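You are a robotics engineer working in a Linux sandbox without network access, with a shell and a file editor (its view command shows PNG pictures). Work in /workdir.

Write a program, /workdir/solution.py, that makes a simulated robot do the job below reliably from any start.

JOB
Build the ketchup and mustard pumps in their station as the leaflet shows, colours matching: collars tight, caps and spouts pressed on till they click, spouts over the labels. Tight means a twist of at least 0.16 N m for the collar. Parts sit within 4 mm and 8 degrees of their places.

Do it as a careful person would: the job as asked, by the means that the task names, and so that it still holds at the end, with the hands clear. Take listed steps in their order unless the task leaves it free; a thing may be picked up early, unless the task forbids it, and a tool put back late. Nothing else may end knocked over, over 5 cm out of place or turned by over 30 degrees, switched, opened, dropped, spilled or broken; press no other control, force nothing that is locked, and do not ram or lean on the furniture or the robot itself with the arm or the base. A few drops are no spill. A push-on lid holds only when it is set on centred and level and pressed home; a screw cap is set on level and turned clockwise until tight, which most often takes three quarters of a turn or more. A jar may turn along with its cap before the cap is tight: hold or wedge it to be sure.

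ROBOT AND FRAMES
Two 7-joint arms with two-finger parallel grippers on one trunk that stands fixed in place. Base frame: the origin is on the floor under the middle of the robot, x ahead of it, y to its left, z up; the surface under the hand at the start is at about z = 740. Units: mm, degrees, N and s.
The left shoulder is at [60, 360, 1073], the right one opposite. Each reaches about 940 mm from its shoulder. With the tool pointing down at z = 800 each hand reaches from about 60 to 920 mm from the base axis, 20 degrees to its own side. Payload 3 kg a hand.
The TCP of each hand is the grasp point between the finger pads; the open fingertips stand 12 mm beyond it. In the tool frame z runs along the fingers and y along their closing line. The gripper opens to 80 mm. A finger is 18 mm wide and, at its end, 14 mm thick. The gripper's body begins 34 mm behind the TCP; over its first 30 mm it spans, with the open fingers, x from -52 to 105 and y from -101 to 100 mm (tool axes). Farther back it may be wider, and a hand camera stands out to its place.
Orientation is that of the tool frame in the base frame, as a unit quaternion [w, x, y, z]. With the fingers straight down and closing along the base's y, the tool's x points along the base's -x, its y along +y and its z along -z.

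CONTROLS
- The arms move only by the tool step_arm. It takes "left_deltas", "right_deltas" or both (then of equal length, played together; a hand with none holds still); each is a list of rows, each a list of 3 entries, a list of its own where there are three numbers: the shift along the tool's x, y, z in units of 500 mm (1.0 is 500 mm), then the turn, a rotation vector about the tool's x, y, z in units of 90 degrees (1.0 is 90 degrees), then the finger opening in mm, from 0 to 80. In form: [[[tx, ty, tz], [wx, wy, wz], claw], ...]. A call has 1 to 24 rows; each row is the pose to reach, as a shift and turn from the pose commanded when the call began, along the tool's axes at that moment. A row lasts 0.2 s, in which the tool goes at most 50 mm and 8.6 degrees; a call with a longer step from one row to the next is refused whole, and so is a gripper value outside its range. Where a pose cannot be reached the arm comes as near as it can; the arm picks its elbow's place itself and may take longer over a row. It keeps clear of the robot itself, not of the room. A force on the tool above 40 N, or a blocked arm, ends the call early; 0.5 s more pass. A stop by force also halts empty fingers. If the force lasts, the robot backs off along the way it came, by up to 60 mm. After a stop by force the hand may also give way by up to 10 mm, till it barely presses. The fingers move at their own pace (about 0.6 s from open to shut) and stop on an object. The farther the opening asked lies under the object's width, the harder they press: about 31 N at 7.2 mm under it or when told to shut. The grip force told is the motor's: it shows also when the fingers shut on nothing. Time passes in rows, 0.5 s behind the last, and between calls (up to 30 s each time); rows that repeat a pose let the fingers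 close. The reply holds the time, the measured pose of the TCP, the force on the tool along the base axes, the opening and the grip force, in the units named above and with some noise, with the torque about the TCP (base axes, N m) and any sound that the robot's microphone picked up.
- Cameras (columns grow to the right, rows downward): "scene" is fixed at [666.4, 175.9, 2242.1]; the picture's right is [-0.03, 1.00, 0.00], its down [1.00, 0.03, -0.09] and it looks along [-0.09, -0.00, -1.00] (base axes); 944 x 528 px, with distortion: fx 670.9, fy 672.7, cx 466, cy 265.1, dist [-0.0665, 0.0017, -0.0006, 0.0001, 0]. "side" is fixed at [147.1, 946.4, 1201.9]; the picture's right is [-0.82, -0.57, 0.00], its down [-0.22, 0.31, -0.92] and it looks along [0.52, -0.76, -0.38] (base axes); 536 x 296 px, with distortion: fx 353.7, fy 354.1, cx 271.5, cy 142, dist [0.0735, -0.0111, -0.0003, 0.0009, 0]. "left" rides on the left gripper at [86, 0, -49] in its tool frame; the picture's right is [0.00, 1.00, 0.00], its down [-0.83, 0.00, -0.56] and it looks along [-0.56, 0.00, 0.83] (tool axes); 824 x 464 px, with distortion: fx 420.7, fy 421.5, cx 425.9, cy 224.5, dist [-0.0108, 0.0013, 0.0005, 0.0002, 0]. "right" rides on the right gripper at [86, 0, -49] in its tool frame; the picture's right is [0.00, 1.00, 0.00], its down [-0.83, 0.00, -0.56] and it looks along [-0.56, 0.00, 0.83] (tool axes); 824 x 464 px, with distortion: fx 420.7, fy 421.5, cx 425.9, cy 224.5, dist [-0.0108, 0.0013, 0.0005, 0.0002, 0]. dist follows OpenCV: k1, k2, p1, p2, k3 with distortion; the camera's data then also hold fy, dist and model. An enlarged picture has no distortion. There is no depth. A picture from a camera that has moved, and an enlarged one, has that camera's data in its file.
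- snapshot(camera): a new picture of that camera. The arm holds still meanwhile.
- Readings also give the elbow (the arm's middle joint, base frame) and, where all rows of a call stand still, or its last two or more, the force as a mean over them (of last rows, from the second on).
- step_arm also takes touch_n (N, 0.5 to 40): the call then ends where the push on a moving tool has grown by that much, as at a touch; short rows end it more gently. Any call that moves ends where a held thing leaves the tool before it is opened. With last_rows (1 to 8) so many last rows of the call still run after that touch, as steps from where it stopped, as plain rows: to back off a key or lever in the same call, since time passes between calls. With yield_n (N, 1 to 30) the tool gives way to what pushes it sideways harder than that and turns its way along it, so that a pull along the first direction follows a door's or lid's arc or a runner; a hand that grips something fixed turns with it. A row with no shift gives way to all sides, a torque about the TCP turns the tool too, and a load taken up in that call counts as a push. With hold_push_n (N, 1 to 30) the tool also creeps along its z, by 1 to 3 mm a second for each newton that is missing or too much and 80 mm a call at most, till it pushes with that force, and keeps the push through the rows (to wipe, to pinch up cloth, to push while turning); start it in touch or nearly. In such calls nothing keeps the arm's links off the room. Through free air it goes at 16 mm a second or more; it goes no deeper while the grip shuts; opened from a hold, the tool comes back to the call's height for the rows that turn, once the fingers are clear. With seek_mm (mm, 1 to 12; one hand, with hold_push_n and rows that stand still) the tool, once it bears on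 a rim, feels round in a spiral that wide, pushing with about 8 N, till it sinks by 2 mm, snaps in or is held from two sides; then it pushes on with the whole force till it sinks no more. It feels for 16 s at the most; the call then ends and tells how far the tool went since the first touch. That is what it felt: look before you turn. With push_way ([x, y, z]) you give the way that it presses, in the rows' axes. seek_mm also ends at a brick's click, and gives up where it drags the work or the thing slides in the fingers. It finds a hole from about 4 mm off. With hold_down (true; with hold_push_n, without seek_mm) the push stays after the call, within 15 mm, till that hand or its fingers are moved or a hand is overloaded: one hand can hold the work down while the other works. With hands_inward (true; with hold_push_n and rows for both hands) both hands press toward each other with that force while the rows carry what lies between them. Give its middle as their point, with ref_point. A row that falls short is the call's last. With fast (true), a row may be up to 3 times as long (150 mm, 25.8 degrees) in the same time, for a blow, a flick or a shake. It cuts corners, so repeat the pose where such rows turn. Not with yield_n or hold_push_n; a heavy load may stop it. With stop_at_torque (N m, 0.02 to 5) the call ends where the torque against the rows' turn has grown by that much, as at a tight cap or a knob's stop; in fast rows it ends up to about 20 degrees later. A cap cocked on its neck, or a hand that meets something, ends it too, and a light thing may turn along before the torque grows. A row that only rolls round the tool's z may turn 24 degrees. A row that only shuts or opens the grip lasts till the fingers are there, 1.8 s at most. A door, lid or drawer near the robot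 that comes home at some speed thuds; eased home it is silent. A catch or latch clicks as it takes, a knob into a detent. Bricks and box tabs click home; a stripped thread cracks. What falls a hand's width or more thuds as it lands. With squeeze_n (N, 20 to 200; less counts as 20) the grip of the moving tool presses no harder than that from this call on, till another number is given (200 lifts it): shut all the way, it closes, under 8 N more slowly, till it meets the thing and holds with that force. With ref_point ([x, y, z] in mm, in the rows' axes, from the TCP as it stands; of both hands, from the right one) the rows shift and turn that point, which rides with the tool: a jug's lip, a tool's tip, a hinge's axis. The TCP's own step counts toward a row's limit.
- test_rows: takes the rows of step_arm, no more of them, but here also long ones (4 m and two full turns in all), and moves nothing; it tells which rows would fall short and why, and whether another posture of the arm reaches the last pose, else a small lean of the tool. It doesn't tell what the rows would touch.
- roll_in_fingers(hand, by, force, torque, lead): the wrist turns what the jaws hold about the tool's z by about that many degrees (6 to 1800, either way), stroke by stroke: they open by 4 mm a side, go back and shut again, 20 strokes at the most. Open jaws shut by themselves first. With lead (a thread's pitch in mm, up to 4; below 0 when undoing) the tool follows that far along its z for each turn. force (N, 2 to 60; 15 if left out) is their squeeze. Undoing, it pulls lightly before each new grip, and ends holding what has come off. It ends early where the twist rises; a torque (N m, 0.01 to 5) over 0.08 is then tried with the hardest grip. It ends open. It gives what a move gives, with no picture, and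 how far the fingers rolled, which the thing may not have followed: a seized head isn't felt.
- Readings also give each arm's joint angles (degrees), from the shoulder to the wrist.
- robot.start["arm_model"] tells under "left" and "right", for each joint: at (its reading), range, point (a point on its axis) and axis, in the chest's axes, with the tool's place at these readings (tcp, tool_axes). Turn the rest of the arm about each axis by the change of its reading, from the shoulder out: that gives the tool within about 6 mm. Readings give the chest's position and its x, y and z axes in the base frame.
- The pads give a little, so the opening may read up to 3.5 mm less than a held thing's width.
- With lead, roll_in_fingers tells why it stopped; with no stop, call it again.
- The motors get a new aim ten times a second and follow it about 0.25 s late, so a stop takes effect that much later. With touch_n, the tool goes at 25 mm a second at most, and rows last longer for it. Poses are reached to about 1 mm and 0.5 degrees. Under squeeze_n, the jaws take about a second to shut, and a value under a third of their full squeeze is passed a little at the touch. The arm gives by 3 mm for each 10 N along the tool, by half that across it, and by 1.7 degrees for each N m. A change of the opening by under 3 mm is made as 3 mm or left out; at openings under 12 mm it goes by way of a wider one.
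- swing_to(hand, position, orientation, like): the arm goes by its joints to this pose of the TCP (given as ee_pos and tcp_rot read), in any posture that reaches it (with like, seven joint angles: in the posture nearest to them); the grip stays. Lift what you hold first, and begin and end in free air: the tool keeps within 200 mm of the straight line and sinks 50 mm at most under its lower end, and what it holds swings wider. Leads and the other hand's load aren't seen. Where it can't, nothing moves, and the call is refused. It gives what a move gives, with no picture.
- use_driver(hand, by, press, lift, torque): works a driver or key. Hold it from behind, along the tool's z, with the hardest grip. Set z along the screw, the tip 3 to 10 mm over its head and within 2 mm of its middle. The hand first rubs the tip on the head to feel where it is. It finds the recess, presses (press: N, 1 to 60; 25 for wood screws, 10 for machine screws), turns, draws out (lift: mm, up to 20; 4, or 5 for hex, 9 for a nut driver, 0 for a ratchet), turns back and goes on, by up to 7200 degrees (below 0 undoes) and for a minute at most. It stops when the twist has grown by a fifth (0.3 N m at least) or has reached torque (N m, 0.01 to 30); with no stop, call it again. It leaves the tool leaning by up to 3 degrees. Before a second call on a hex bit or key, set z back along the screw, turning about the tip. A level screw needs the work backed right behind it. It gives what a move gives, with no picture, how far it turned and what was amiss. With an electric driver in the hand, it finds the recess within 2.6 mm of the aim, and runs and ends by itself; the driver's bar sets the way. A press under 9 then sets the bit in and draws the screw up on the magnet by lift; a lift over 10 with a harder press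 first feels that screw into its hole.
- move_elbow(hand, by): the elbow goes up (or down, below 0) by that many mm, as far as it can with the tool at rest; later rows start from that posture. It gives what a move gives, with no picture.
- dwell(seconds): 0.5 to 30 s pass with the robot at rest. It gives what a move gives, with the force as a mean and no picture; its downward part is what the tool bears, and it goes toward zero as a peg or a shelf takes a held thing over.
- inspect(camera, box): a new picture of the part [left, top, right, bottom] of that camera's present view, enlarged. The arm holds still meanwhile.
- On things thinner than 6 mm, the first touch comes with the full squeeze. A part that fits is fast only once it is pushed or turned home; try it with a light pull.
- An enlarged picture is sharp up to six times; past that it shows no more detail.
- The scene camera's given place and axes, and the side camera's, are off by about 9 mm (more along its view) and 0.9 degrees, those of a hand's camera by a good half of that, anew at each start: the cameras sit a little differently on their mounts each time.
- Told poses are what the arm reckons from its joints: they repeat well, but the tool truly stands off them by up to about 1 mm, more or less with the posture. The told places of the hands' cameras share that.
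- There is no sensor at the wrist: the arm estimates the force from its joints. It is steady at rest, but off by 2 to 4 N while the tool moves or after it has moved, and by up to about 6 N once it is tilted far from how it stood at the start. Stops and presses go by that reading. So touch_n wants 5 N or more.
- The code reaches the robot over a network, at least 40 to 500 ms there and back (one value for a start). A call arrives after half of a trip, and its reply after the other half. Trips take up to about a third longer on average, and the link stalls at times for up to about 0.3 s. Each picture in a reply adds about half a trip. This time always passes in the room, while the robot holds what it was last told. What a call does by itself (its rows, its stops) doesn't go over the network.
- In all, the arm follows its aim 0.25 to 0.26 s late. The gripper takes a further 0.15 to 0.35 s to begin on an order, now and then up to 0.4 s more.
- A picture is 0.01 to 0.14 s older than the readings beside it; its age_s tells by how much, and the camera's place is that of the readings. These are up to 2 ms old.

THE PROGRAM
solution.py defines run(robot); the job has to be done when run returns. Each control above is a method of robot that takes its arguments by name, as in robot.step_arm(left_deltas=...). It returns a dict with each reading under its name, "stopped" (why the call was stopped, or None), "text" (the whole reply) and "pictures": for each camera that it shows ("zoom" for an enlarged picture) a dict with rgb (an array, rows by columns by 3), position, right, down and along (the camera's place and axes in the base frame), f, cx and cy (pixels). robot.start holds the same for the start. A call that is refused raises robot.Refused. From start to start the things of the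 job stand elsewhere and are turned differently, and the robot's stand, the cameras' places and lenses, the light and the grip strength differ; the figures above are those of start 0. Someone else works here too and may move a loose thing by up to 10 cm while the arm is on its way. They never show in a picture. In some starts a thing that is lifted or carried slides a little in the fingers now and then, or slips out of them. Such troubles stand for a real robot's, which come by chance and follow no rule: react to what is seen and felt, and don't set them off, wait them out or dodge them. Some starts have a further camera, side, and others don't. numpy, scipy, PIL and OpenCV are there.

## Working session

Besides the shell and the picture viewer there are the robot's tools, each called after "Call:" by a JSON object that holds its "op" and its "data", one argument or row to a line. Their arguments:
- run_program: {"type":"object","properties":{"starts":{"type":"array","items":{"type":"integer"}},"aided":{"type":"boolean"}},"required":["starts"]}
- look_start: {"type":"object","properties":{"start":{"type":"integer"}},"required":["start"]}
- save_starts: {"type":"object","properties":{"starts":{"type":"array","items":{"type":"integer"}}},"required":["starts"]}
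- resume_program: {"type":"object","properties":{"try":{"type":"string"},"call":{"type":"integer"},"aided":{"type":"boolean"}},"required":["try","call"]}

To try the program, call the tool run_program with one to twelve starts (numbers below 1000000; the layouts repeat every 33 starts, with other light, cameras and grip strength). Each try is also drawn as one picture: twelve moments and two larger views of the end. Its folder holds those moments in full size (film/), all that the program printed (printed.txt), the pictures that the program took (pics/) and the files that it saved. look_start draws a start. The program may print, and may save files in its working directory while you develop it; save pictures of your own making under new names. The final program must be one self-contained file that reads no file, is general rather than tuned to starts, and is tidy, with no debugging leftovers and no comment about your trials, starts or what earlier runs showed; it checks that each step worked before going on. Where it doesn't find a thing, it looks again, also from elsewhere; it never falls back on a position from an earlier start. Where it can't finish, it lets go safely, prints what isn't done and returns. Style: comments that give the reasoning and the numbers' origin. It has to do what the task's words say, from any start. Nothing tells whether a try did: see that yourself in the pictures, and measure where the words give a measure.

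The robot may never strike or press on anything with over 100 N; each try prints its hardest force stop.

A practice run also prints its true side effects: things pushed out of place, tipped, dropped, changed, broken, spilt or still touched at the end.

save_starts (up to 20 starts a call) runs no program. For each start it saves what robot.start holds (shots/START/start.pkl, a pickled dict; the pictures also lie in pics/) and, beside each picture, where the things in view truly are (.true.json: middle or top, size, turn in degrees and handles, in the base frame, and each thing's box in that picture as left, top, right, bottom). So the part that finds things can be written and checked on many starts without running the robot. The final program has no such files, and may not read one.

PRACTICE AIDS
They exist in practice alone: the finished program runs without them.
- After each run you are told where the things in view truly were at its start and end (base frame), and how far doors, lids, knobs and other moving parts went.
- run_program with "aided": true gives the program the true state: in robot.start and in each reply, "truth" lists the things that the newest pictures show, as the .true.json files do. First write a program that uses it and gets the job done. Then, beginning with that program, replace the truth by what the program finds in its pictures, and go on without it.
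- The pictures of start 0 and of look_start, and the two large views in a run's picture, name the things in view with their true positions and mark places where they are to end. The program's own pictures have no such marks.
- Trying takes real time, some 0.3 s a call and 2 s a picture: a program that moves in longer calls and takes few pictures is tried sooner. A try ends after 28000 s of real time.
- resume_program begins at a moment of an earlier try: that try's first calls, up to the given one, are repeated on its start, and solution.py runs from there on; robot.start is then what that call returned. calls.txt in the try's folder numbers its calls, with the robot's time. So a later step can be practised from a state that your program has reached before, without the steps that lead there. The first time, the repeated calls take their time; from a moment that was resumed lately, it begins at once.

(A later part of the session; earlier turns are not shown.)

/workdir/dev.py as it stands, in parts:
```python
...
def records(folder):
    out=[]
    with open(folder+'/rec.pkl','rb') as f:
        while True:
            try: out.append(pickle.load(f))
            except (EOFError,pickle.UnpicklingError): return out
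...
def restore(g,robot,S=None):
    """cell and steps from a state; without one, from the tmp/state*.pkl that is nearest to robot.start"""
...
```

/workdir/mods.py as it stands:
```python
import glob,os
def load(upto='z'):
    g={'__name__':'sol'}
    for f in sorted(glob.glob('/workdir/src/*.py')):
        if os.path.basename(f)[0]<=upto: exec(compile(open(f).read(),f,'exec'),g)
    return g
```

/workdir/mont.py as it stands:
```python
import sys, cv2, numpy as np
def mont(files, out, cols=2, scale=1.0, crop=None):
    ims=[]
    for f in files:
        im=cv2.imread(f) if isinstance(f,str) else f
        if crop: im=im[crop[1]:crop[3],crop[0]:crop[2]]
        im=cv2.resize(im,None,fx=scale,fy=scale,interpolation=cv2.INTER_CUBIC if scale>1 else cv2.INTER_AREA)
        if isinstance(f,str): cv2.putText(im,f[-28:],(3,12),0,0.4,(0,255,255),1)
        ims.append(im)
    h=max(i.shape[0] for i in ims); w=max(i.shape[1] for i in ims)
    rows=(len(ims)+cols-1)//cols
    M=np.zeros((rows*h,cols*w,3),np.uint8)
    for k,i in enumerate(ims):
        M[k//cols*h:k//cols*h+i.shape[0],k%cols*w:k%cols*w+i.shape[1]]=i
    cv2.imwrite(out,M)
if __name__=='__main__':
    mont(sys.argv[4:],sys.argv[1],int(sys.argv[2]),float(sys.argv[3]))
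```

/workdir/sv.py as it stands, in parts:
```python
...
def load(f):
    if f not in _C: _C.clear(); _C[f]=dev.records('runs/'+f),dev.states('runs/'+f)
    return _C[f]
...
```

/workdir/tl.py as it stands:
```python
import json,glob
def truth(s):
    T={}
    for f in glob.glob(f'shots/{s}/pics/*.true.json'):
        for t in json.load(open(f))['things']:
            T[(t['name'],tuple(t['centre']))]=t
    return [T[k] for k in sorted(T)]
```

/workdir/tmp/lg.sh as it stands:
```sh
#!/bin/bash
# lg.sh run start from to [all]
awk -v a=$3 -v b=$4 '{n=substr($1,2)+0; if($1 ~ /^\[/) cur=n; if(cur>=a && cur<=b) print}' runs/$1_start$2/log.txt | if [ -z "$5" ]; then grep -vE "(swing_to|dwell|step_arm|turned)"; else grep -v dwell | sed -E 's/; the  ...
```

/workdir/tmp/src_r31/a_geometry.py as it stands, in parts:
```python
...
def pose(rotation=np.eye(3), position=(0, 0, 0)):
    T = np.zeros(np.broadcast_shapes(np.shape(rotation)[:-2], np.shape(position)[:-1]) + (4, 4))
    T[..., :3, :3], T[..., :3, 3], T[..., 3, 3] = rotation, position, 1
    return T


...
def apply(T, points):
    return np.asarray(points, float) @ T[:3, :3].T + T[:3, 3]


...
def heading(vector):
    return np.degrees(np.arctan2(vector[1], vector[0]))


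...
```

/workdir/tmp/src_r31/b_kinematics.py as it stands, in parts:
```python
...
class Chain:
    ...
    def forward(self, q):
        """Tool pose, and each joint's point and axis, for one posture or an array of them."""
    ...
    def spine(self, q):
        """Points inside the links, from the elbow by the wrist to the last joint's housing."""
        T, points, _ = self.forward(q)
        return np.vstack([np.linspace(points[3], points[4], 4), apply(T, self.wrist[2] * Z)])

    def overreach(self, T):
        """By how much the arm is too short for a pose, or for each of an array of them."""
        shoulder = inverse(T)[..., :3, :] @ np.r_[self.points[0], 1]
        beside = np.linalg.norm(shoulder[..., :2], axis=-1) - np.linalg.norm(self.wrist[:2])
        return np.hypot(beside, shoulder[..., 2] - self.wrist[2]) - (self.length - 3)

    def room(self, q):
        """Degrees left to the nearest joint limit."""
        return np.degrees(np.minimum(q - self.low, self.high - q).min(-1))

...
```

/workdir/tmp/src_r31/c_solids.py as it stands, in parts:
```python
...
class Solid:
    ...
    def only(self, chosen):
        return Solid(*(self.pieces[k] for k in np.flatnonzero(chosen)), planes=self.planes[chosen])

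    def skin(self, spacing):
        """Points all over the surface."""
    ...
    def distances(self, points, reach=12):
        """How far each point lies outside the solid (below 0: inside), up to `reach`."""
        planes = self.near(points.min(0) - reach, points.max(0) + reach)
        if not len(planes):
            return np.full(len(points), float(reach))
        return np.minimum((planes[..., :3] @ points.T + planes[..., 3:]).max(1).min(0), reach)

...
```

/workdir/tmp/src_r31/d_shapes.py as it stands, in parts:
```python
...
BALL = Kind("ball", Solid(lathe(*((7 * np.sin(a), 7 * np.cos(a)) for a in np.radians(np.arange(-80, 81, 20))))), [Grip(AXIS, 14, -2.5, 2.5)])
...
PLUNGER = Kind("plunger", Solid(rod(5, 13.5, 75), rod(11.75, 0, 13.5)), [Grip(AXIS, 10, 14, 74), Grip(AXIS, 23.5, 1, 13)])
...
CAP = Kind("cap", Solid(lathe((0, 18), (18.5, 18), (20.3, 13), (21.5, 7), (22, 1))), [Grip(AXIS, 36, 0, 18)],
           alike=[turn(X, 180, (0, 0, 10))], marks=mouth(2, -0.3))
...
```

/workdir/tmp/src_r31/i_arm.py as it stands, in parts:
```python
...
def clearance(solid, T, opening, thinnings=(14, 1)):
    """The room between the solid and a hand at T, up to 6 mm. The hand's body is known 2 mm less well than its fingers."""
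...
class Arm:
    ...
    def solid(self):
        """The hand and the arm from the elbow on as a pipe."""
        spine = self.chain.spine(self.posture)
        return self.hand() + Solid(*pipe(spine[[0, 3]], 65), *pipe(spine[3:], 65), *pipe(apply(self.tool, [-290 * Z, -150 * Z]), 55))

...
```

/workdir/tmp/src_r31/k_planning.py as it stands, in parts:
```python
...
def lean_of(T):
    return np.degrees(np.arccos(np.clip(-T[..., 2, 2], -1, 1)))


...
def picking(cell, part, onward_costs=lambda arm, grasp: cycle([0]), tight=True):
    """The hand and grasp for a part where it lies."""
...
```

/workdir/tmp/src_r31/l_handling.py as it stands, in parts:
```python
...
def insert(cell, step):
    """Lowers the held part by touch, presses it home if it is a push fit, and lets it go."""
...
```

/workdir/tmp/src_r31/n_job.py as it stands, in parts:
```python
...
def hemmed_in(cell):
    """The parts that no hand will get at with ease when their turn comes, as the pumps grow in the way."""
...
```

```bash
cd /workdir && W=200 tmp/lg.sh 031 15 0 700 | grep -E "PICK|SETDOWN|PRINT|found|HANDOVER|station"
```

```text
[80 135s] found red body [728.7 450.1 840.3] [ -0.8  -0.5 100. ] 0.92 ERR [-1.   1.2 -0.2] tilt 1/0 yaw -83/-83.0
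[80 135s] found yellow body [ 675.1 -274.1  840. ] [ -0.8  -0.1 100. ] 0.91 ERR [ 1.4  0.9 -0.5] tilt 0/0 yaw -90/-90.0
[80 135s] found red collar [488.5 150.7 740. ] [ 0.3  4.  99.9] 0.92 ERR [0.5 0.1 0. ] tilt 2/0
[80 135s] found red cap [573.3 123.8 740.5] [ -2.8  -0.3 100. ] 0.92 ERR [0.  0.7 0.5] tilt 2/0
[80 135s] found red plunger [855.7 -23.  741.8] [ -0.6   0.1 100. ] 0.86 ERR [0.5 1.  2.3] tilt 0/0
[80 135s] found red spout [582.  506.1 763.8] [-74.1  47.1 -47.8] 0.84 ERR [-0.9  0.2 -0.3] tilt 119/118 yaw 117/117.0
[80 135s] found yellow collar [ 567.3 -427.3  739.1] [  1.5  -1.5 100. ] 0.93 ERR [ 1.4  0.6 -0.9] tilt 1/0
[80 135s] found yellow cap [546.2  48.5 740.4] [ -2.1  -0.5 100. ] 0.94 ERR [0.  0.5 0.4] tilt 1/0
[80 135s] found yellow plunger [ 809.4 -163.4  740.8] [ -1.    1.3 100. ] 0.92 ERR [0.1 1.1 1.3] tilt 1/0
[80 135s] found yellow spout [ 555.  -115.8  769.7] [-72.6  55.5 -40.7] 0.86 ERR [ -27.5 -620.5    2.7] tilt 114/118 yaw 135/117.0
[80 135s] found steel spring [823.  104.3 774.9] [   2.2   -0.7 -100. ] 0.59 ERR [-0.   0.3 -0.1] tilt 179/0
[80 135s] found steel spring [563.1 -43.3 775. ] [ -1.    2.1 100. ] 0.56 ERR [ 1.1 -0.3 -0. ] tilt 1/0
[80 135s] found steel ball [ 774.1 -111.3  747. ] [  0.   0. 100.] 0.79 ERR [0.1 0.7 0. ] tilt 0/0
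[80 135s] found steel ball [860.6  95.  747. ] [  0.   0. 100.] 0.79 ERR [0.6 1.  0. ] tilt 0/0
[80 135s] found steel ball [562.1 177.6 747. ] [  0.   0. 100.] 0.69 ERR [0.1 0.6 0. ] tilt 0/0
[80 135s] found steel ball [ 583.1 -215.4  755. ] [  0.   0. 100.] 0.59 ERR [0.1 0.6 0. ] tilt 0/0
[80 135s] PICK red body left cost 0.4 lean 0 rel 0 [ 0.  17.  15.5] 31 0.8
[101 208s] PICK yellow body right cost 0.5 lean 0 rel 0 [ 0.  17.  16.5] 31 0.8
[108 236s] PRINT yellow pump's body: the yellow body slipped out of the right hand
[130 290s] found yellow body [ 712.  -273.7  839.9] [ -0.4  -0.1 100. ] 0.89 ERR [ 1.1  1.4 -0.6] tilt 0/0 yaw -89/-89.0
[130 290s] PICK yellow body right cost 0.5 lean 0 rel 0 [ 0.  17.  16.5] 31 0.8
[139 314s] PRINT yellow pump's body: the yellow body slipped out of the right hand
[159 362s] found yellow body [706.4 -17.3 847.6] [ -1.6   0.4 100. ] 0.8 ERR [ 0.9  0.6 -0.9] tilt 1/0 yaw -90/-90.0
[159 362s] PICK yellow body right cost 0.6 lean 0 rel 0 [ 0.  17.  16.5] 31 0.8
[179 403s] PICK steel ball left cost 0.8 lean 0 rel 0 [0.  0.  7.5] 14 0.8
[198 452s] PICK steel ball right cost 1.0 lean 6 rel 6 [0.6 0.6 7.5] 14 0.8
[217 504s] PICK steel spring left cost 0.6 lean 15 rel 165 [ -0.9  -3.3 -18.8] 21.5 0.8
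[226 542s] PRINT red pump's spring: the steel spring slipped out of the left hand
[241 588s] found steel spring [824.2 104.4 775. ] [ -1.4   1.  100. ] 0.6 ERR [ 1.2  0.4 -0. ] tilt 1/0
[241 588s] PICK steel spring left cost 0.6 lean 15 rel 15 [ 1.7 -2.9 18.8] 21.5 0.8
[259 624s] PICK steel spring right cost 0.2 lean 0 rel 0 [ 0.   0.  14.2] 21.5 0.8
[278 683s] PICK red plunger left cost 1.1 lean 30 rel 30 [ 0.   0.  62.3] 10 0.8
[303 755s] PICK yellow plunger right cost 0.1 lean 0 rel 0 [ 0.  0. 48.] 10 0.8
[323 817s] PICK red collar left cost 0.9 lean 0 rel 0 [ 0.  0. 23.] 42 0.8
[419 1110s] PICK yellow collar right cost 1.1 lean 0 rel 0 [ 0.  0. 23.] 42 0.8
[579 1468s] PICK red cap left cost 0.4 lean 15 rel 15 [ 0.   0.  15.5] 36 0.8
[601 1528s] PICK yellow cap left cost 0.2 lean 0 rel 0 [ 0.  0. 13.] 36 0.8
[622 1589s] PRINT red pump's outlet ball: no hand gets at the steel ball
[635 1641s] found steel ball [860.7  94.9 747. ] [  0.   0. 100.] 0.73 ERR [0.7 0.9 0. ] tilt 0/0
[635 1641s] PICK steel ball right cost 1.4 lean 0 rel 0 [0.  0.  7.5] 14 0.8
[657 1693s] PRINT yellow pump's outlet ball: no hand gets at the steel ball
[670 1749s] found steel ball [860.6  94.8 747. ] [  0.   0. 100.] 0.75 ERR [0.6 0.8 0. ] tilt 0/0
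[670 1749s] PRINT yellow pump's outlet ball: no hand gets at the steel ball
[682 1805s] found steel ball [860.7  95.  747. ] [  0.   0. 100.] 0.74 ERR [0.7 1.  0. ] tilt 0/0
[682 1805s] PRINT yellow pump's outlet ball: no hand gets at the steel ball
```

```bash
cd /workdir && grep -h "leant" runs/03*_start*/log.txt | cut -c1-200 | head -20; grep -l leant runs/0*_start*/log.txt; cat src/b_kinematics.py; sed -n '/^def moment/,/^def /p' sv.py
```

```text
[527 1120s] right step_arm [791.4 -86.1 758.7] F [-2.   0.9 -2.5] M [-12. -17.  12.] gap 23.0  the right forearm leant on something, up to 16 N
[528 1121s] right step_arm [790.3 -87.  834.6] F [-2.   0.4 -3.2] M [-11. -12.  -1.] gap 23.0  the right forearm leant on something, up to 17 N
[552 1164s] right step_arm [791.7 -86.3 758.8] F [-0.8  0.6 -1.9] M [-8.  7.  8.] gap 23.0  the right forearm leant on something, up to 14 N
[553 1166s] right step_arm [790.3 -86.7 833.8] F [-0.6  0.8 -2.8] M [-5.  6.  7.] gap 23.0  the right forearm leant on something, up to 15 N
[577 1209s] right step_arm [791.7 -85.7 759.2] F [-0.5  0.6 -1.7] M [-14.   4.  10.] gap 23.0  the right forearm leant on something, up to 17 N
[578 1210s] right step_arm [790.3 -85.9 833.6] F [-1.   0.6 -2.9] M [-10.  10.   6.] gap 23.0  the right forearm leant on something, up to 18 N
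[602 1254s] right step_arm [791.  -85.7 758.8] F [-1.1  0.5 -2.5] M [-3.  0.  2.] gap 23.0  the right forearm leant on something, up to 16 N
[603 1256s] right step_arm [790.  -86.2 833.5] F [-0.7  1.2 -4. ] M [-15.   1.   5.] gap 23.0  the right forearm leant on something, up to 14 N
[597 1163s] left step_arm [859.8 225.1 783. ] F [-0.5 -1.2  0. ] M [ -9.  -7. -15.] gap 44.5 stopped in row 2 (left hand): the arm was blocked (forearm on something outside); the commanded pose is now
[598 1165s] left step_arm [848.  208.1 858.4] F [0.1 0.1 0.9] M [-8.  5. -6.] gap 44.5  the left forearm leant on something, up to 7 N hardest press of base, trunk or arm so far: 45 N stops so far: 1
[617 1200s] left step_arm [858.2 228.8 780. ] F [-0.3 -1.3 -1.7] M [-4. -8.  2.] gap 44.5 stopped in row 2 (left hand): the arm was blocked (forearm on something outside); the commanded pose is now th
[618 1201s] left step_arm [836.2 230.8 855.6] F [ 0.1  1.  -0.7] M [-28.  -3.   5.] gap 44.5  the left forearm leant on something, up to 9 N hardest press of base, trunk or arm so far: 45 N stops so f
runs/031_start4/log.txt
runs/031_start8/log.txt
# ----------------------------------------------------------------------------------------------
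# Arm kinematics, from the model that the robot gives. Joint angles are radians here.
# ----------------------------------------------------------------------------------------------


def swept_angle(axis, a, b):
    """The turn about the axis that brings a towards b."""
    return np.arctan2(np.cross(a, b) @ axis, np.sum(a * b, -1) - (a @ axis) * (b @ axis))


def turns_for(axis, vector, onto, value):
    """Both turns of the vector about the axis after which its part along `onto` has that value."""
    fixed = (vector @ axis) * (axis @ onto)
    a, b = vector @ onto - fixed, np.cross(axis, vector) @ onto
    with np.errstate(invalid="ignore", divide="ignore"):
        spread = np.arccos((value - fixed) / np.hypot(a, b))
    return np.arctan2(b, a) + np.stack([spread, -spread])


def rotated(R, v):
    return (R @ v[..., None])[..., 0]


class Chain:
    def __init__(self, start, side):
        model = start["arm_model"][side]
        chest = pose(np.array(start["chest axes"]).T, start["chest position"])
        self.zero = np.radians(model["at"])
        self.low, self.high = np.radians(model["range"]).T
        self.points = apply(chest, model["point"])
        self.axes = unit(np.array(model["axis"]) @ chest[:3, :3].T)
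        self.tool = chest @ pose(Rotation.from_matrix(np.array(model["tool_axes"]).T).as_matrix(), model["tcp"])
        self.wrist = apply(inverse(self.tool), self.points[4])
        self.length = np.linalg.norm(np.diff(self.points[[0, 3, 4]], axis=0), axis=1).sum()

    def forward(self, q):
        """Tool pose, and each joint's point and axis, for one posture or an array of them."""
        T, points, axes = pose(position=np.zeros(q.shape[:-1] + (3,))), [], []
        for i, (point, axis) in enumerate(zip(self.points, self.axes)):
            points.append(T[..., :3, :3] @ point + T[..., :3, 3])
            axes.append(T[..., :3, :3] @ axis)
            R = spin(axis, q[..., i] - self.zero[i])
            T = T @ pose(R, point - R @ point)
        return T @ self.tool, np.stack(points, -2), np.stack(axes, -2)

    def drift(self, q, offsets):
        """The motion from the told to the true tool pose, if the joints' zeros are off by these milliradians."""
        return self.forward(q + offsets / 1000)[0] @ inverse(self.forward(q)[0])

    def spine(self, q):
        """Points inside the links, from the elbow by the wrist to the last joint's housing."""
        T, points, _ = self.forward(q)
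        return np.vstack([np.linspace(points[3], points[4], 4), apply(T, self.wrist[2] * Z)])

    def overreach(self, T):
        """By how much the arm is too short for a pose, or for each of an array of them."""
        shoulder = inverse(T)[..., :3, :] @ np.r_[self.points[0], 1]
        beside = np.linalg.norm(shoulder[..., :2], axis=-1) - np.linalg.norm(self.wrist[:2])
        return np.hypot(beside, shoulder[..., 2] - self.wrist[2]) - (self.length - 3)

    def room(self, q):
        """Degrees left to the nearest joint limit."""
        return np.degrees(np.minimum(q - self.low, self.high - q).min(-1))

    def postures(self, T):
        """Postures that reach T, the most comfortable first.

        With the last joint chosen the rest is closed form: the shoulder-to-wrist distance gives the
        elbow, the shoulder's place as seen from the hand gives the wrist, and what is left of the
        rotation gives the three shoulder joints.
        """
        axes, shoulder, elbow, wrist, flange = self.axes, *self.points[[0, 3, 4, 6]]
        motion = T @ inverse(self.tool)
        t7 = np.arange(self.low[6], self.high[6], np.radians(3)) - self.zero[6]
        seen = spin(axes[6], t7) @ (apply(inverse(motion), shoulder) - flange) + flange - wrist
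        fore, upper = wrist - elbow, shoulder - elbow
        t4 = turns_for(axes[3], fore, upper, (fore @ fore + upper @ upper - np.sum(seen ** 2, -1)) / 2)
        t4 = np.fmax(*np.radians(wrap(np.degrees(t4 + self.zero[3])))) - self.zero[3]
        unbent = spin(axes[3], -t4) @ upper - fore
        t6 = turns_for(axes[5], seen, axes[4], unbent @ axes[4])
        t5 = swept_angle(axes[4], rotated(spin(axes[5], t6), seen), unbent)
        outer = spin(axes[3], t4) @ spin(axes[4], t5) @ spin(axes[5], t6) @ spin(axes[6], t7)
        inner = motion[:3, :3] @ np.swapaxes(outer, -1, -2)
        t2 = turns_for(axes[1], axes[2], axes[0], inner @ axes[2] @ axes[0])
        t1 = swept_angle(axes[0], spin(axes[1], t2) @ axes[2], inner @ axes[2])
        t3 = swept_angle(axes[2], axes[1], rotated(spin(axes[1], -t2) @ spin(axes[0], -t1), inner @ axes[1]))
        q = np.stack(np.broadcast_arrays(t1, t2, t3, t4, t5, t6, t7), -1).reshape(-1, 7) + self.zero
        q = q[np.isfinite(q).all(1)]
        q = (q - self.low) % (2 * np.pi) + self.low
        # Keep to the family of postures with the upper arm ahead of the trunk and the wrist unflipped:
        # between these the joints have short ways.
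        q = q[(self.room(q) > 4) & (np.abs(q[:, [0, 2, 4]]) < np.radians([115, 115, 135])).all(1)]
        return q[np.argsort(self.strain(q))]

    def strain(self, q):
        """Grows with a swung-out elbow, a twisted forearm, a stretched arm and joints near their ends."""
        degrees = np.degrees(q)
        near_end = np.maximum(0, 1 - np.degrees(np.minimum(q - self.low, self.high - q)) / 25)
        stretched = np.maximum(0, 1 - (degrees[..., 3] - 27) / 30)
        return np.sum((degrees[..., [0, 2, 4]] / [110, 110, 130]) ** 2, -1) + 3 * np.sum(near_end ** 2, -1) + 2 * stretched ** 2

    def follow(self, q, poses):
        """The postures on a way of closely spaced poses, as far as the joints can go with room to spare."""
        postures = []
        for T in poses:
            for _ in range(12):
                F, points, axes = self.forward(q)
                # 300 mm weigh as much as one radian.
                error = np.r_[(T[:3, 3] - F[:3, 3]) / 300, rotation_vector(T @ inverse(F))]
                if np.linalg.norm(error) < 1e-3:
                    break
                J = np.vstack([np.cross(axes, F[:3, 3] - points).T / 300, axes.T])
                q = q + J.T @ np.linalg.solve(J @ J.T + 1e-3 * np.eye(6), error)
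            # At 27 degrees the elbow is stretched out.
            if np.linalg.norm(error) > 2e-3 or self.room(q) < 4 or q[3] < np.radians(32):
                break
            postures.append(q)
        return postures
def moment(f,k):
    """cell, steps and view for the snapshot call k (or the last one before) of run f"""
    rec,S=load(f)
    while rec[k][0]!='snapshot': k-=1
    cell,steps=dev.restore(G,None,dict(S[k-1],start=rec[0][2])); side=rec[k][1]['camera']; a=next(a for a in cell.arms if a.side==side)
    v=View(dev.unpack(rec[k][2])['pictures'][side],a,fingers(a.gap).at(a.tool)+a.other.solid()); v.truth=dev.TRUTH[:]=rec[k][2].get('truth',[]); v.k=k
    return cell,steps,v
def grep(run,pat):
```

```bash
cd /workdir && cat > tmp/a1.py <<'E'
import sys; sys.path.insert(0,'.')
from sv import *
for f,ks in (('031_start4',(523,524,527,552)),('031_start8',(596,597,617))):
    rec,S=load(f)
    for k in ks:
        cell,steps=dev.restore(G,None,dict(S[k],start=rec[0][2])); side=[s for s in('left','right') if s+'_deltas' in rec[k][1] or rec[k][1].get('hand')==s]
        if not side: continue
        a=next(a for a in cell.arms if a.side==side[0]); q=a.posture; T,P,A=a.chain.forward(q); solid=cell.solid()
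        print(f,k,np.degrees(q),'elbow',P[3],'wrist',P[4],'ax5',A[4]*100,'ax6',A[5]*100,'d',solid.distances(a.chain.spine(q),200),solid.distances(np.linspace(P[3],P[4],40),200).min().round())
        if k in(527,597):
            for p in cell.parts:
                if p.kind is CAP or p.kind is PLUNGER:
                    top=apply(p.pose,(22 if p.kind is CAP else 75)*Z); d=top-P[4]; e=np.cross(A[4],A[5]); print('  ',p,top,'along5',round(d@A[4]),'along6',round(d@A[5]),'third',round(d@e),'elbow third',round((P[3]-P[4])@e))
print(a.chain.points,a.chain.axes,np.degrees(a.chain.zero),a.chain.wrist)
E
python tmp/a1.py; ls runs/031_start4/film | head -20
```

```text
031_start4 523 [-22.5  46.3  63.2  80.3 -41.3  78.3  86.6] elbow [ 323.1 -389.3 1264.4] wrist [ 650.  -172.5 1246.4] ax5 [ 73.3  64.9 -20.5] ax6 [-66.3  74.9  -0.1] d [200. 200. 200. 200. 200.] 200.0
031_start4 524 [ -3.5  73.7  48.   54.9 -50.   68.6  82.3] elbow [ 382.  -318.3 1108.6] wrist [ 720.2 -140.4 1018.2] ax5 [ 74.1  56.4 -36.4] ax6 [-60.5  79.6  -0. ] d [200.  200.  132.4 102.3 124.5] 102.0
031_start4 527 [ -0.9  79.1  45.3  50.3 -50.   65.4  80.6] elbow [ 382.2 -306.4 1075.7] wrist [ 720.3 -139.2  966.4] ax5 [ 73.8  53.5 -41.1] ax6 [-58.7  80.9  -0.1] d [200.  191.5 111.4  81.3 122.9] 74.0
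   red plunger [642.8  59.9 906.3] along5 74 along6 207 third -32 elbow third -53
   yellow plunger [647.  -71.5 906. ] along5 7 along6 98 third -63 elbow third -53
   red cap [642.8  59.9 916.3] along5 70 along6 207 third -23 elbow third -53
   yellow cap [647.  -71.5 916. ] along5 3 along6 98 third -54 elbow third -53
031_start4 552 [ -0.6  79.   45.   50.1 -50.1  65.7  -8.8] elbow [ 381.9 -305.1 1075.9] wrist [ 720.2 -137.7  967.3] ax5 [ 73.9  53.5 -41. ] ax6 [-58.9  80.8  -0.9] d [200.  190.5 110.1  80.3 122.2] 73.0
031_start8 597 [15.1 73.  -6.5 45.8 -9.3 56.2 81.7] elbow [ 377.4  284.  1087.2] wrist [746.7 209.7 975.8] ax5 [-86.6  15.   47.7] ax6 [29.6 92.2 24.8] d [200.  143.6 106.6  83.9 120. ] 79.0
   red plunger [697.4 133.8 907.2] along5 -2 along6 -102 third 51 elbow third 81
   yellow plunger [578.7 192.7 906.3] along5 110 along6 -83 third 120 elbow third 81
00_0s.png
01_50s.png
02_93s.png
03_192s.png
04_333s.png
05_534s.png
06_741s.png
07_1014s.png
08_1249s.png
09_1537s.png
10_1803s.png
11_2131s.pngTraceback (most recent call last):
  File "/workdir/tmp/a1.py", line 13, in <module>
    top=apply(p.pose,(22 if p.kind is CAP else 75)*Z); d=top-P[4]; e=np.cross(A[4],A[5]); print('  ',p,top,'along5',round(d@A[4]),'along6',round(d@A[5]),'third',round(d@e),'elbow third',round((P[3]-P[4])@e))
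  File "/workdir/src/a_geometry.py", line 67, in apply
    return np.asarray(points, float) @ T[:3, :3].T + T[:3, 3]
                                       ~^^^^^^^^
TypeError: 'NoneType' object is not subscriptable
```

View /workdir/runs/031_start8/film.png

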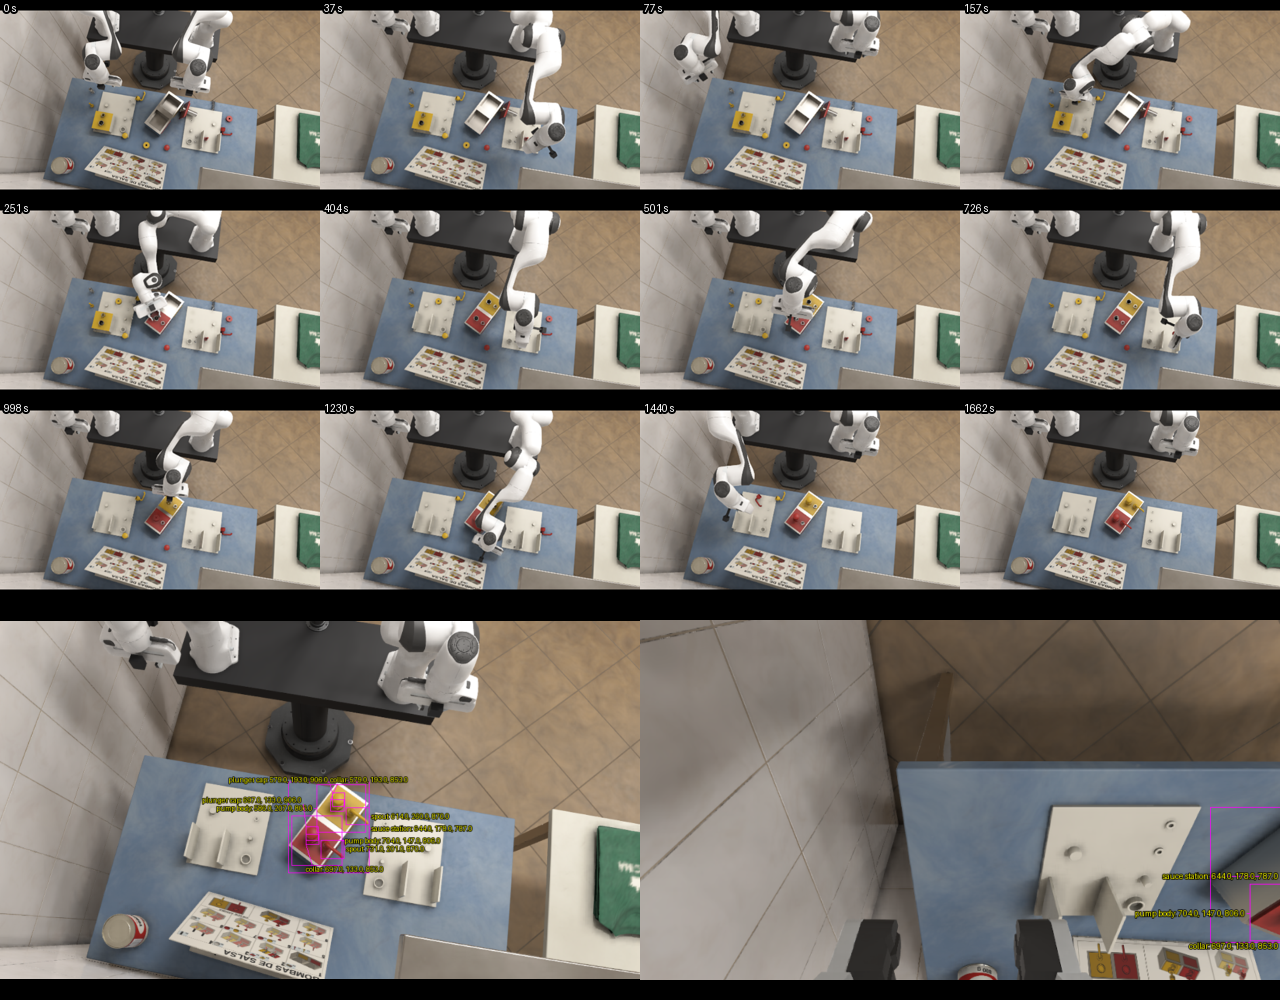

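```bash
cd /workdir && cat > tmp/a2.py <<'E'
import sys; sys.path.insert(0,'.')
from sv import *
rec,S=load('031_start15')
for k in (81,179,217,259,303,579,621):
    cell,steps=dev.restore(G,None,dict(S[k],start=rec[0][2]))
    part=next(p for p in cell.parts if p.kind is BALL and p.pose is not None and p.pose[0,3]>850)
    p=picking(cell,part,tight=False)
    if p is None: print(k,None); continue
    T=part.pose@p.grasp.tool; print(k,p.arm.side,round(p.cost,1),lean_of(T),T[:3,3],T[:3,2],heading(T[:3,0]),p.arm.chain.overreach(T),clearance(cell.solid(part),T,23),cell.station[:3,3])
    if k==81: print([str(p) for p in hemmed_in(cell)])
print([ (x.min(0),x.max(0)) for x in [cell.room.only(np.arange(len(cell.room.pieces))==0).skin(50)]], cell.low, cell.high)
E
python tmp/a2.py
```

```text
81 None
179 None
217 None
259 None
303 None
579 None
621 None
[(array([ 896.4, -165.8,  740. ]), array([1099.4,  261.4, 1025. ]))] [ 446. -598.] [965. 702.]
```

```bash
cd /workdir && W=220 tmp/lg.sh 031 7 300 385 all | grep -v "^$" | cut -c1-200 | sed -n '1,18p;60,130p'
```

```text
[300 478s] left [545.8 291.1 770.5] F [-1.4  0.8  0.1] M [-19. -18.  -6.] gap 51.4 
[301 480s] left [545.4 291.1 770.5] F [-1.4  1.2 -0.5] M [-18. -13.  -7.] gap 40.5 
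[302 482s] left [ 545.3  291.4 1040. ] F [-0.6 -0.2 -0.7] M [ -5. -12.   0.] gap 40.5 
[303 484s] left swing_to [ 705.4   89.1 1039.1] F [ 1.9  1.9 -1.1] M [-26.  18.  -4.] gap 40.5 
[304 485s] left [721.3  82.3 990. ] F [-2.1 -0.9 -1.8] M [ -2. -19.   0.] gap 40.5 
[306 486s] pump red [706.   83.5 840. ] 0.85 moved [ 1.1 -0.1  0.2] 0.1 ERR [ 1.  -0.5  0.5] tilt 0/0 yaw -93/-93.0
[306 486s] carried red collar ERR [-1.7 -0.5  0.9] tilt 0/0
[307 488s] left [722.3  83.  940. ] F [-1.6  0.   0. ] M [ -3. -20.   6.] gap 40.5 
[308 491s] left [722.6  81.8 879.6] F [ 1.2  0.4 -2.7] M [-20.  15.   6.] gap 40.5 
[308 491s] excess 0.4
[309 492s] left [722.6  81.9 879.6] F [ 1.1  0.4 -2.6] M [-21.  13.   6.] gap 49.6 
[310 494s] left [722.7  81.2 934.2] F [ 0.9 -0.1 -2.2] M [-6. 11. 12.] gap 49.6 
[312 495s] PLACED red collar   ERR [ 2.  -1.5  0. ] tilt 0/0
[312 495s] SCREW left 120 lean 40 [ 1.7 -1.  20.3] 4.1
[313 505s] left [ 706.3   88.4 1040. ] F [ 0.1  0.1 -2. ] M [-11.   6.  -1.] gap 49.6 
[314 508s] left swing_to [ 696.3   55.4 1039.7] F [-3.2  0.3 -0.5] M [ -9. -38.  -7.] gap 49.6 
[315 509s] left [703.4  50.8 915.3] F [-1.5  1.9 -0.2] M [-34. -23.   8.] gap 49.6 
[317 510s] pump red [706.2  83.  839.8] 0.85 moved [ 0.2 -0.4 -0.2] 0.1 ERR [ 1.2 -1.   0.3] tilt 0/0 yaw -93/-93.0
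[351 606s] left [720.8  77.8 865.7] F [ 3.4 -2.8  0.6] M [  0. -27.   5.] gap 40.5 
[352 611s] left [721.4  79.7 865.2] F [ 8.2 -4.  -0.5] M [  4.   6. -43.] gap 40.5 
[352 611s] turned 120 1079 0
[353 613s] left [721.4  79.5 864.9] F [ 3.1  0.9 -1.3] M [ -4.  25. -38.] gap 49.6 
[354 617s] left [720.4  82.8 863.2] F [-0.5 -0.7  1.9] M [-18. -15.   6.] gap 49.6 
[355 619s] left [721.9  82.  863.4] F [ 1.8 -3.   1.2] M [-19.  -9.   1.] gap 40.0 
[356 624s] left [720.3  79.4 864.7] F [  4.3 -14.3  -3.8] M [-29.  21. -22.] gap 40.0 
[356 624s] turned 120 1199 0
[357 625s] left [720.4  79.3 864.7] F [ 2.8 -0.2 -3.8] M [-14.  28. -31.] gap 49.1 
[358 630s] left [722.4  87.1 862.3] F [-1.4  1.5  0.3] M [-26. -23.  -1.] gap 49.1 
[359 631s] left [722.9  86.8 862.6] F [-2.3 -1.5 -0.3] M [ -7. -31.   9.] gap 40.9 
[360 636s] left [720.   82.1 864.5] F [  1.6 -16.   -1.6] M [-39.  49. -35.] gap 41.0 
[360 636s] turned 121 1319 0
[361 639s] left [720.1  81.4 863.3] F [ 2.4  0.8 -4.8] M [-24.  22. -37.] gap 49.0 
[362 643s] left [724.4  89.2 863.4] F [-2.4  0.1  1.3] M [-10.  -8.   3.] gap 49.0 
[363 644s] left [722.9  90.5 863.3] F [-11.2   2.9   3.5] M [-11. -26. -14.] gap 40.7 
[364 649s] left [722.6  85.  865. ] F [  0.4 -13.7  -2.7] M [-50.  31. -38.] gap 40.6 
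[364 649s] turned 120 1440 0
[365 651s] left [722.4  84.3 864. ] F [ 3.5  1.9 -4.4] M [-34.  34. -48.] gap 48.6 
[366 655s] left [724.6  89.9 863.6] F [-2.4 -1.2  0.6] M [-1. -9. 20.] gap 48.9 
[367 656s] left [723.7  92.2 863.2] F [-7.   4.   1.9] M [14. -9. 15.] gap 40.0 
[368 662s] left [722.2  86.3 864.4] F [ -0.2 -10.3  -3.3] M [-39.  39. -38.] gap 40.0 
[368 662s] turned 121 1560 0
[369 664s] left [722.2  86.1 864.2] F [ 2.4  0.4 -3.4] M [-10.  18. -38.] gap 49.1 
[370 668s] left [724.3  87.2 863.5] F [-2.  -0.4  0.4] M [-11. -21.   2.] gap 49.1 
[371 669s] left [724.4  89.3 863.3] F [-4.5  3.4  2.3] M [-2. -6. 10.] gap 39.9 
[372 674s] left [724.1  85.4 864.7] F [ -0.1 -10.   -2.1] M [-2. 35.  9.] gap 39.9 
[372 674s] turned 120 1680 0
[373 676s] left [724.4  85.1 864.3] F [ 3.2 -0.2 -3.1] M [ -3.  36. -34.] gap 48.9 
[374 680s] left [722.5  86.5 863.1] F [-0.2 -1.1 -0.3] M [ -2. -12.   8.] gap 48.9 
[375 682s] left [722.2  87.  862.8] F [-3.   2.1  1.6] M [-8. -8. 23.] gap 40.6 
[376 689s] left [725.8  91.  864.5] F [ 6.6  3.  -4.5] M [-12.  10.   5.] gap 40.2 
[376 689s] turned 119 1799 0
[377 690s] left [723.6  89.1 864. ] F [ 2.1  1.6 -4.6] M [-25.  13. -29.] gap 49.1 
refused row 1 steps farther than a row can; nothing moved
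[378 690s] PRINT red pump's collar: the robot refused a move: row 1 steps farther than a row can; nothing moved
[379 691s] left [700.2 135.2 925.1] F [ 3.9  1.9 -5.4] M [-34.  25. -48.] gap 49.1 
[380 693s] left [ 700.1  134.9 1040.7] F [ 1.9 -0.4 -3.6] M [-10.  19. -31.] gap 49.1 
[380 693s] SCREW left 60 lean 40 [-0.  -1.9 20.3] 4.9
[381 702s] left swing_to [ 685.8   83.3 1040.2] F [ 1.4 -1.2 -2.1] M [19. -6. -6.] gap 49.1 
[382 703s] left [686.7  84.7 905.1] F [ 0.7 -1.  -2.3] M [  4. -13. -10.] gap 49.1 
[384 704s] pump red [711.3  89.9 839.7] 0.83 moved [ 5.1  6.8 -0.1] 2.6 ERR [ 0.3 -1.1  0.2] tilt 0/0 yaw -96/-96.0
[385 708s] left [725.9  88.6 864.4] F [ 1.8 -1.4 -3.3] M [13. -6. -8.] gap 49.1 
```

```bash
cd /workdir && cat > tmp/sc2.py <<'E'
import sys,re; sys.path.insert(0,'/workdir')
import dev,numpy as np
np.set_printoptions(precision=1,suppress=True,linewidth=170)
f='/workdir/runs/'+sys.argv[1]; a,b=map(int,sys.argv[2:4]); side=sys.argv[4]; rec=dev.records(f)
for k in range(a,b):
    r=rec[k][2]
    if isinstance(r,str) or 'left_ee_pos' not in r: continue
    p=np.array(r[side+'_ee_pos']); C=[t for t in r.get('truth',[]) if 'collar' in t['name']]
    c=min(C,key=lambda t:np.linalg.norm(t['centre']-p)) if C else None
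    print(k,p,'F',np.array(r[side+'_force']),'Mz',r[side+'_ft_torque'][2],'gap',r[side+'_finger_gap'],c and (c['centre'],c['yaw'],c['tilt']),'q',np.array(r[side+'_joint angles']).round()[[3,4,5,6]])
E
python tmp/sc2.py 031_start7 318 358 left
```

```text
318 [722.6  81.  874. ] F [-2.9 -2.1 -0.6] Mz 0.03 gap 49.6 ([721.0, 84.0, 861.0], 49.0, 0) q [ 85. -51.  61. -62.]
319 [721.7  82.4 873.5] F [-5.6  0.8 -1.4] Mz -0.01 gap 40.5 ([722.0, 83.0, 861.0], 47.0, 0) q [ 85. -51.  61. -62.]
320 [722.2  84.7 873.5] F [-1.2  2.3 -2.4] Mz -0.39 gap 40.3 ([722.0, 83.0, 861.0], -74.0, 1) q [ 103.  -57.   20. -199.]
321 [722.6  84.5 872.8] F [ 1.9  2.1 -2.8] Mz -0.4 gap 49.3 ([722.0, 84.0, 860.0], -74.0, 0) q [ 103.  -57.   20. -199.]
322 [722.4  80.8 872.1] F [-1.4 -0.8 -0.5] Mz 0.02 gap 49.3 ([722.0, 84.0, 860.0], -74.0, 0) q [ 85. -48.  59. -63.]
323 [721.4  81.6 872. ] F [-4.9  1.7  0.7] Mz 0.0 gap 40.5 ([722.0, 83.0, 860.0], -75.0, 0) q [ 85. -48.  59. -63.]
324 [721.8  85.7 871.3] F [-2.7  1.2 -4.4] Mz -0.31 gap 40.5 ([722.0, 83.0, 859.0], 165.0, 0) q [ 103.  -57.   20. -199.]
325 [721.8  85.7 871.3] F [ 1.5 -2.4 -4. ] Mz -0.27 gap 49.4 ([722.0, 83.0, 859.0], 165.0, 0) q [ 103.  -57.   19. -199.]
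326 [722.8  80.  871. ] F [-2.5  0.1 -0.8] Mz 0.05 gap 49.4 ([722.0, 83.0, 859.0], 165.0, 0) q [ 85. -46.  58. -64.]
327 [722.1  81.4 870.5] F [-5.3  3.9  0.5] Mz 0.11 gap 39.9 ([723.0, 83.0, 859.0], 164.0, 0) q [ 85. -46.  58. -64.]
328 [722.6  85.8 869.6] F [-2.5  5.2 -3.1] Mz -0.31 gap 40.0 ([723.0, 83.0, 858.0], 43.0, 0) q [ 103.  -58.   19. -199.]
329 [722.5  85.8 869.5] F [ 1.2  0.7 -3.4] Mz -0.34 gap 49.0 ([723.0, 83.0, 858.0], 43.0, 0) q [ 103.  -58.   19. -199.]
330 [722.3  78.2 871.3] F [-1.7  0.1  0.6] Mz 0.02 gap 49.0 ([722.0, 83.0, 858.0], 49.0, 0) q [ 85. -46.  58. -64.]
331 [721.4  79.8 870.2] F [-6.5  3.4  1.1] Mz -0.02 gap 40.5 ([723.0, 83.0, 858.0], 48.0, 0) q [ 85. -46.  58. -64.]
332 [723.2  86.2 869.4] F [-1.7 10.2 -3.9] Mz -0.4 gap 40.0 ([724.0, 83.0, 857.0], -76.0, 0) q [ 103.  -58.   19. -199.]
333 [723.2  86.2 869.3] F [ 2.   1.9 -4.5] Mz -0.37 gap 49.0 ([724.0, 83.0, 857.0], -76.0, 0) q [ 103.  -58.   19. -199.]
334 [721.9  76.1 870.4] F [-3.1  0.7  1.3] Mz 0.1 gap 49.6 ([722.0, 83.0, 858.0], -2.0, 0) q [ 85. -47.  58. -64.]
335 [721.3  77.5 870. ] F [-4.5  1.4  0.1] Mz 0.07 gap 40.7 ([725.0, 83.0, 858.0], -1.0, 0) q [ 85. -47.  58. -64.]
336 [724.   87.9 869.2] F [ 1.1 13.9 -2.5] Mz -0.27 gap 40.7 ([727.0, 82.0, 858.0], -121.0, 1) q [ 103.  -58.   19. -199.]
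337 [724.   88.4 868.6] F [ 2.2  0.4 -2.9] Mz -0.33 gap 48.9 ([727.0, 82.0, 857.0], -121.0, 0) q [ 103.  -58.   19. -199.]
338 [720.5  72.6 867.6] F [-3.2 -0.8 -0.8] Mz 0.0 gap 48.9 ([725.0, 83.0, 858.0], -3.0, 0) q [ 85. -49.  59. -63.]
339 [719.6  72.  869. ] F [-5.6 -1.2  0.8] Mz 0.07 gap 39.1 ([727.0, 82.0, 858.0], -4.0, 0) q [ 85. -49.  59. -63.]
340 [725.1  83.9 868.9] F [10.4 13.4  1.1] Mz -0.25 gap 38.5 ([731.0, 72.0, 857.0], -124.0, 0) q [ 102.  -58.   19. -199.]
341 [725.5  83.6 868.6] F [ 3.4 -0.4 -4.2] Mz -0.42 gap 49.3 ([731.0, 72.0, 857.0], -124.0, 0) q [ 102.  -58.   19. -199.]
342 [719.   71.1 868.1] F [ 5.8 -6.5  3. ] Mz -0.27 gap 52.2 ([728.0, 75.0, 859.0], -65.0, 2) q [ 85. -45.  57. -65.]
343 [718.9  71.8 868.4] F [ 7.9 -6.9  4.1] Mz 0.06 gap 40.9 ([723.0, 78.0, 860.0], -61.0, 2) q [ 85. -45.  57. -64.]
344 [720.6  82.6 865. ] F [ 5.   8.3 -3.7] Mz -0.1 gap 40.7 ([724.0, 75.0, 857.0], 180.0, 0) q [ 103.  -58.   20. -200.]
345 [720.6  82.3 865.1] F [ 1.5 -0.6 -3.8] Mz -0.19 gap 48.9 ([724.0, 76.0, 857.0], 180.0, 0) q [ 103.  -58.   20. -200.]
346 [718.7  75.3 865.7] F [-0.8 -0.2  1.2] Mz -0.01 gap 48.9 ([724.0, 77.0, 857.0], -179.0, 0) q [ 85. -49.  60. -63.]
347 [720.5  74.4 866.5] F [ 4.3 -4.2 -0.2] Mz 0.03 gap 41.0 ([723.0, 78.0, 858.0], -179.0, 1) q [ 84. -50.  60. -62.]
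348 [721.1  80.7 864.3] F [ 4.6  4.1 -3.3] Mz -0.35 gap 40.9 ([723.0, 76.0, 856.0], 61.0, 0) q [ 103.  -58.   19. -199.]
349 [721.2  80.7 864.3] F [ 2.1  0.3 -3.4] Mz -0.39 gap 48.9 ([723.0, 76.0, 856.0], 61.0, 0) q [ 103.  -58.   19. -200.]
350 [720.1  79.2 865.3] F [-1.7 -0.2 -0.2] Mz -0.08 gap 48.9 ([723.0, 78.0, 856.0], 97.0, 0) q [ 85. -50.  60. -62.]
351 [721.2  78.4 866.2] F [ 3.4 -2.8  0.6] Mz 0.05 gap 40.5 ([721.0, 79.0, 857.0], 98.0, 0) q [ 84. -50.  60. -63.]
352 [721.5  80.2 865.2] F [ 8.2 -4.  -0.5] Mz -0.43 gap 40.5 ([721.0, 79.0, 856.0], -22.0, 1) q [ 102.  -58.   19. -199.]
353 [721.5  80.  864.9] F [ 3.1  0.9 -1.3] Mz -0.38 gap 49.6 ([721.0, 79.0, 855.0], -22.0, 0) q [ 102.  -58.   19. -198.]
354 [720.8  83.4 863.8] F [-0.5 -0.7  1.9] Mz 0.06 gap 49.6 ([722.0, 79.0, 856.0], 68.0, 0) q [ 86. -42.  56. -66.]
355 [722.3  82.6 864. ] F [ 1.8 -3.   1.2] Mz 0.01 gap 40.0 ([720.0, 80.0, 856.0], 70.0, 0) q [ 86. -42.  56. -66.]
356 [720.4  79.9 864.7] F [  4.3 -14.3  -3.8] Mz -0.22 gap 40.0 ([719.0, 82.0, 857.0], -50.0, 2) q [ 103.  -58.   19. -199.]
357 [720.5  79.8 864.7] F [ 2.8 -0.2 -3.8] Mz -0.31 gap 49.1 ([719.0, 81.0, 855.0], -50.0, 0) q [ 103.  -58.   19. -199.]
```

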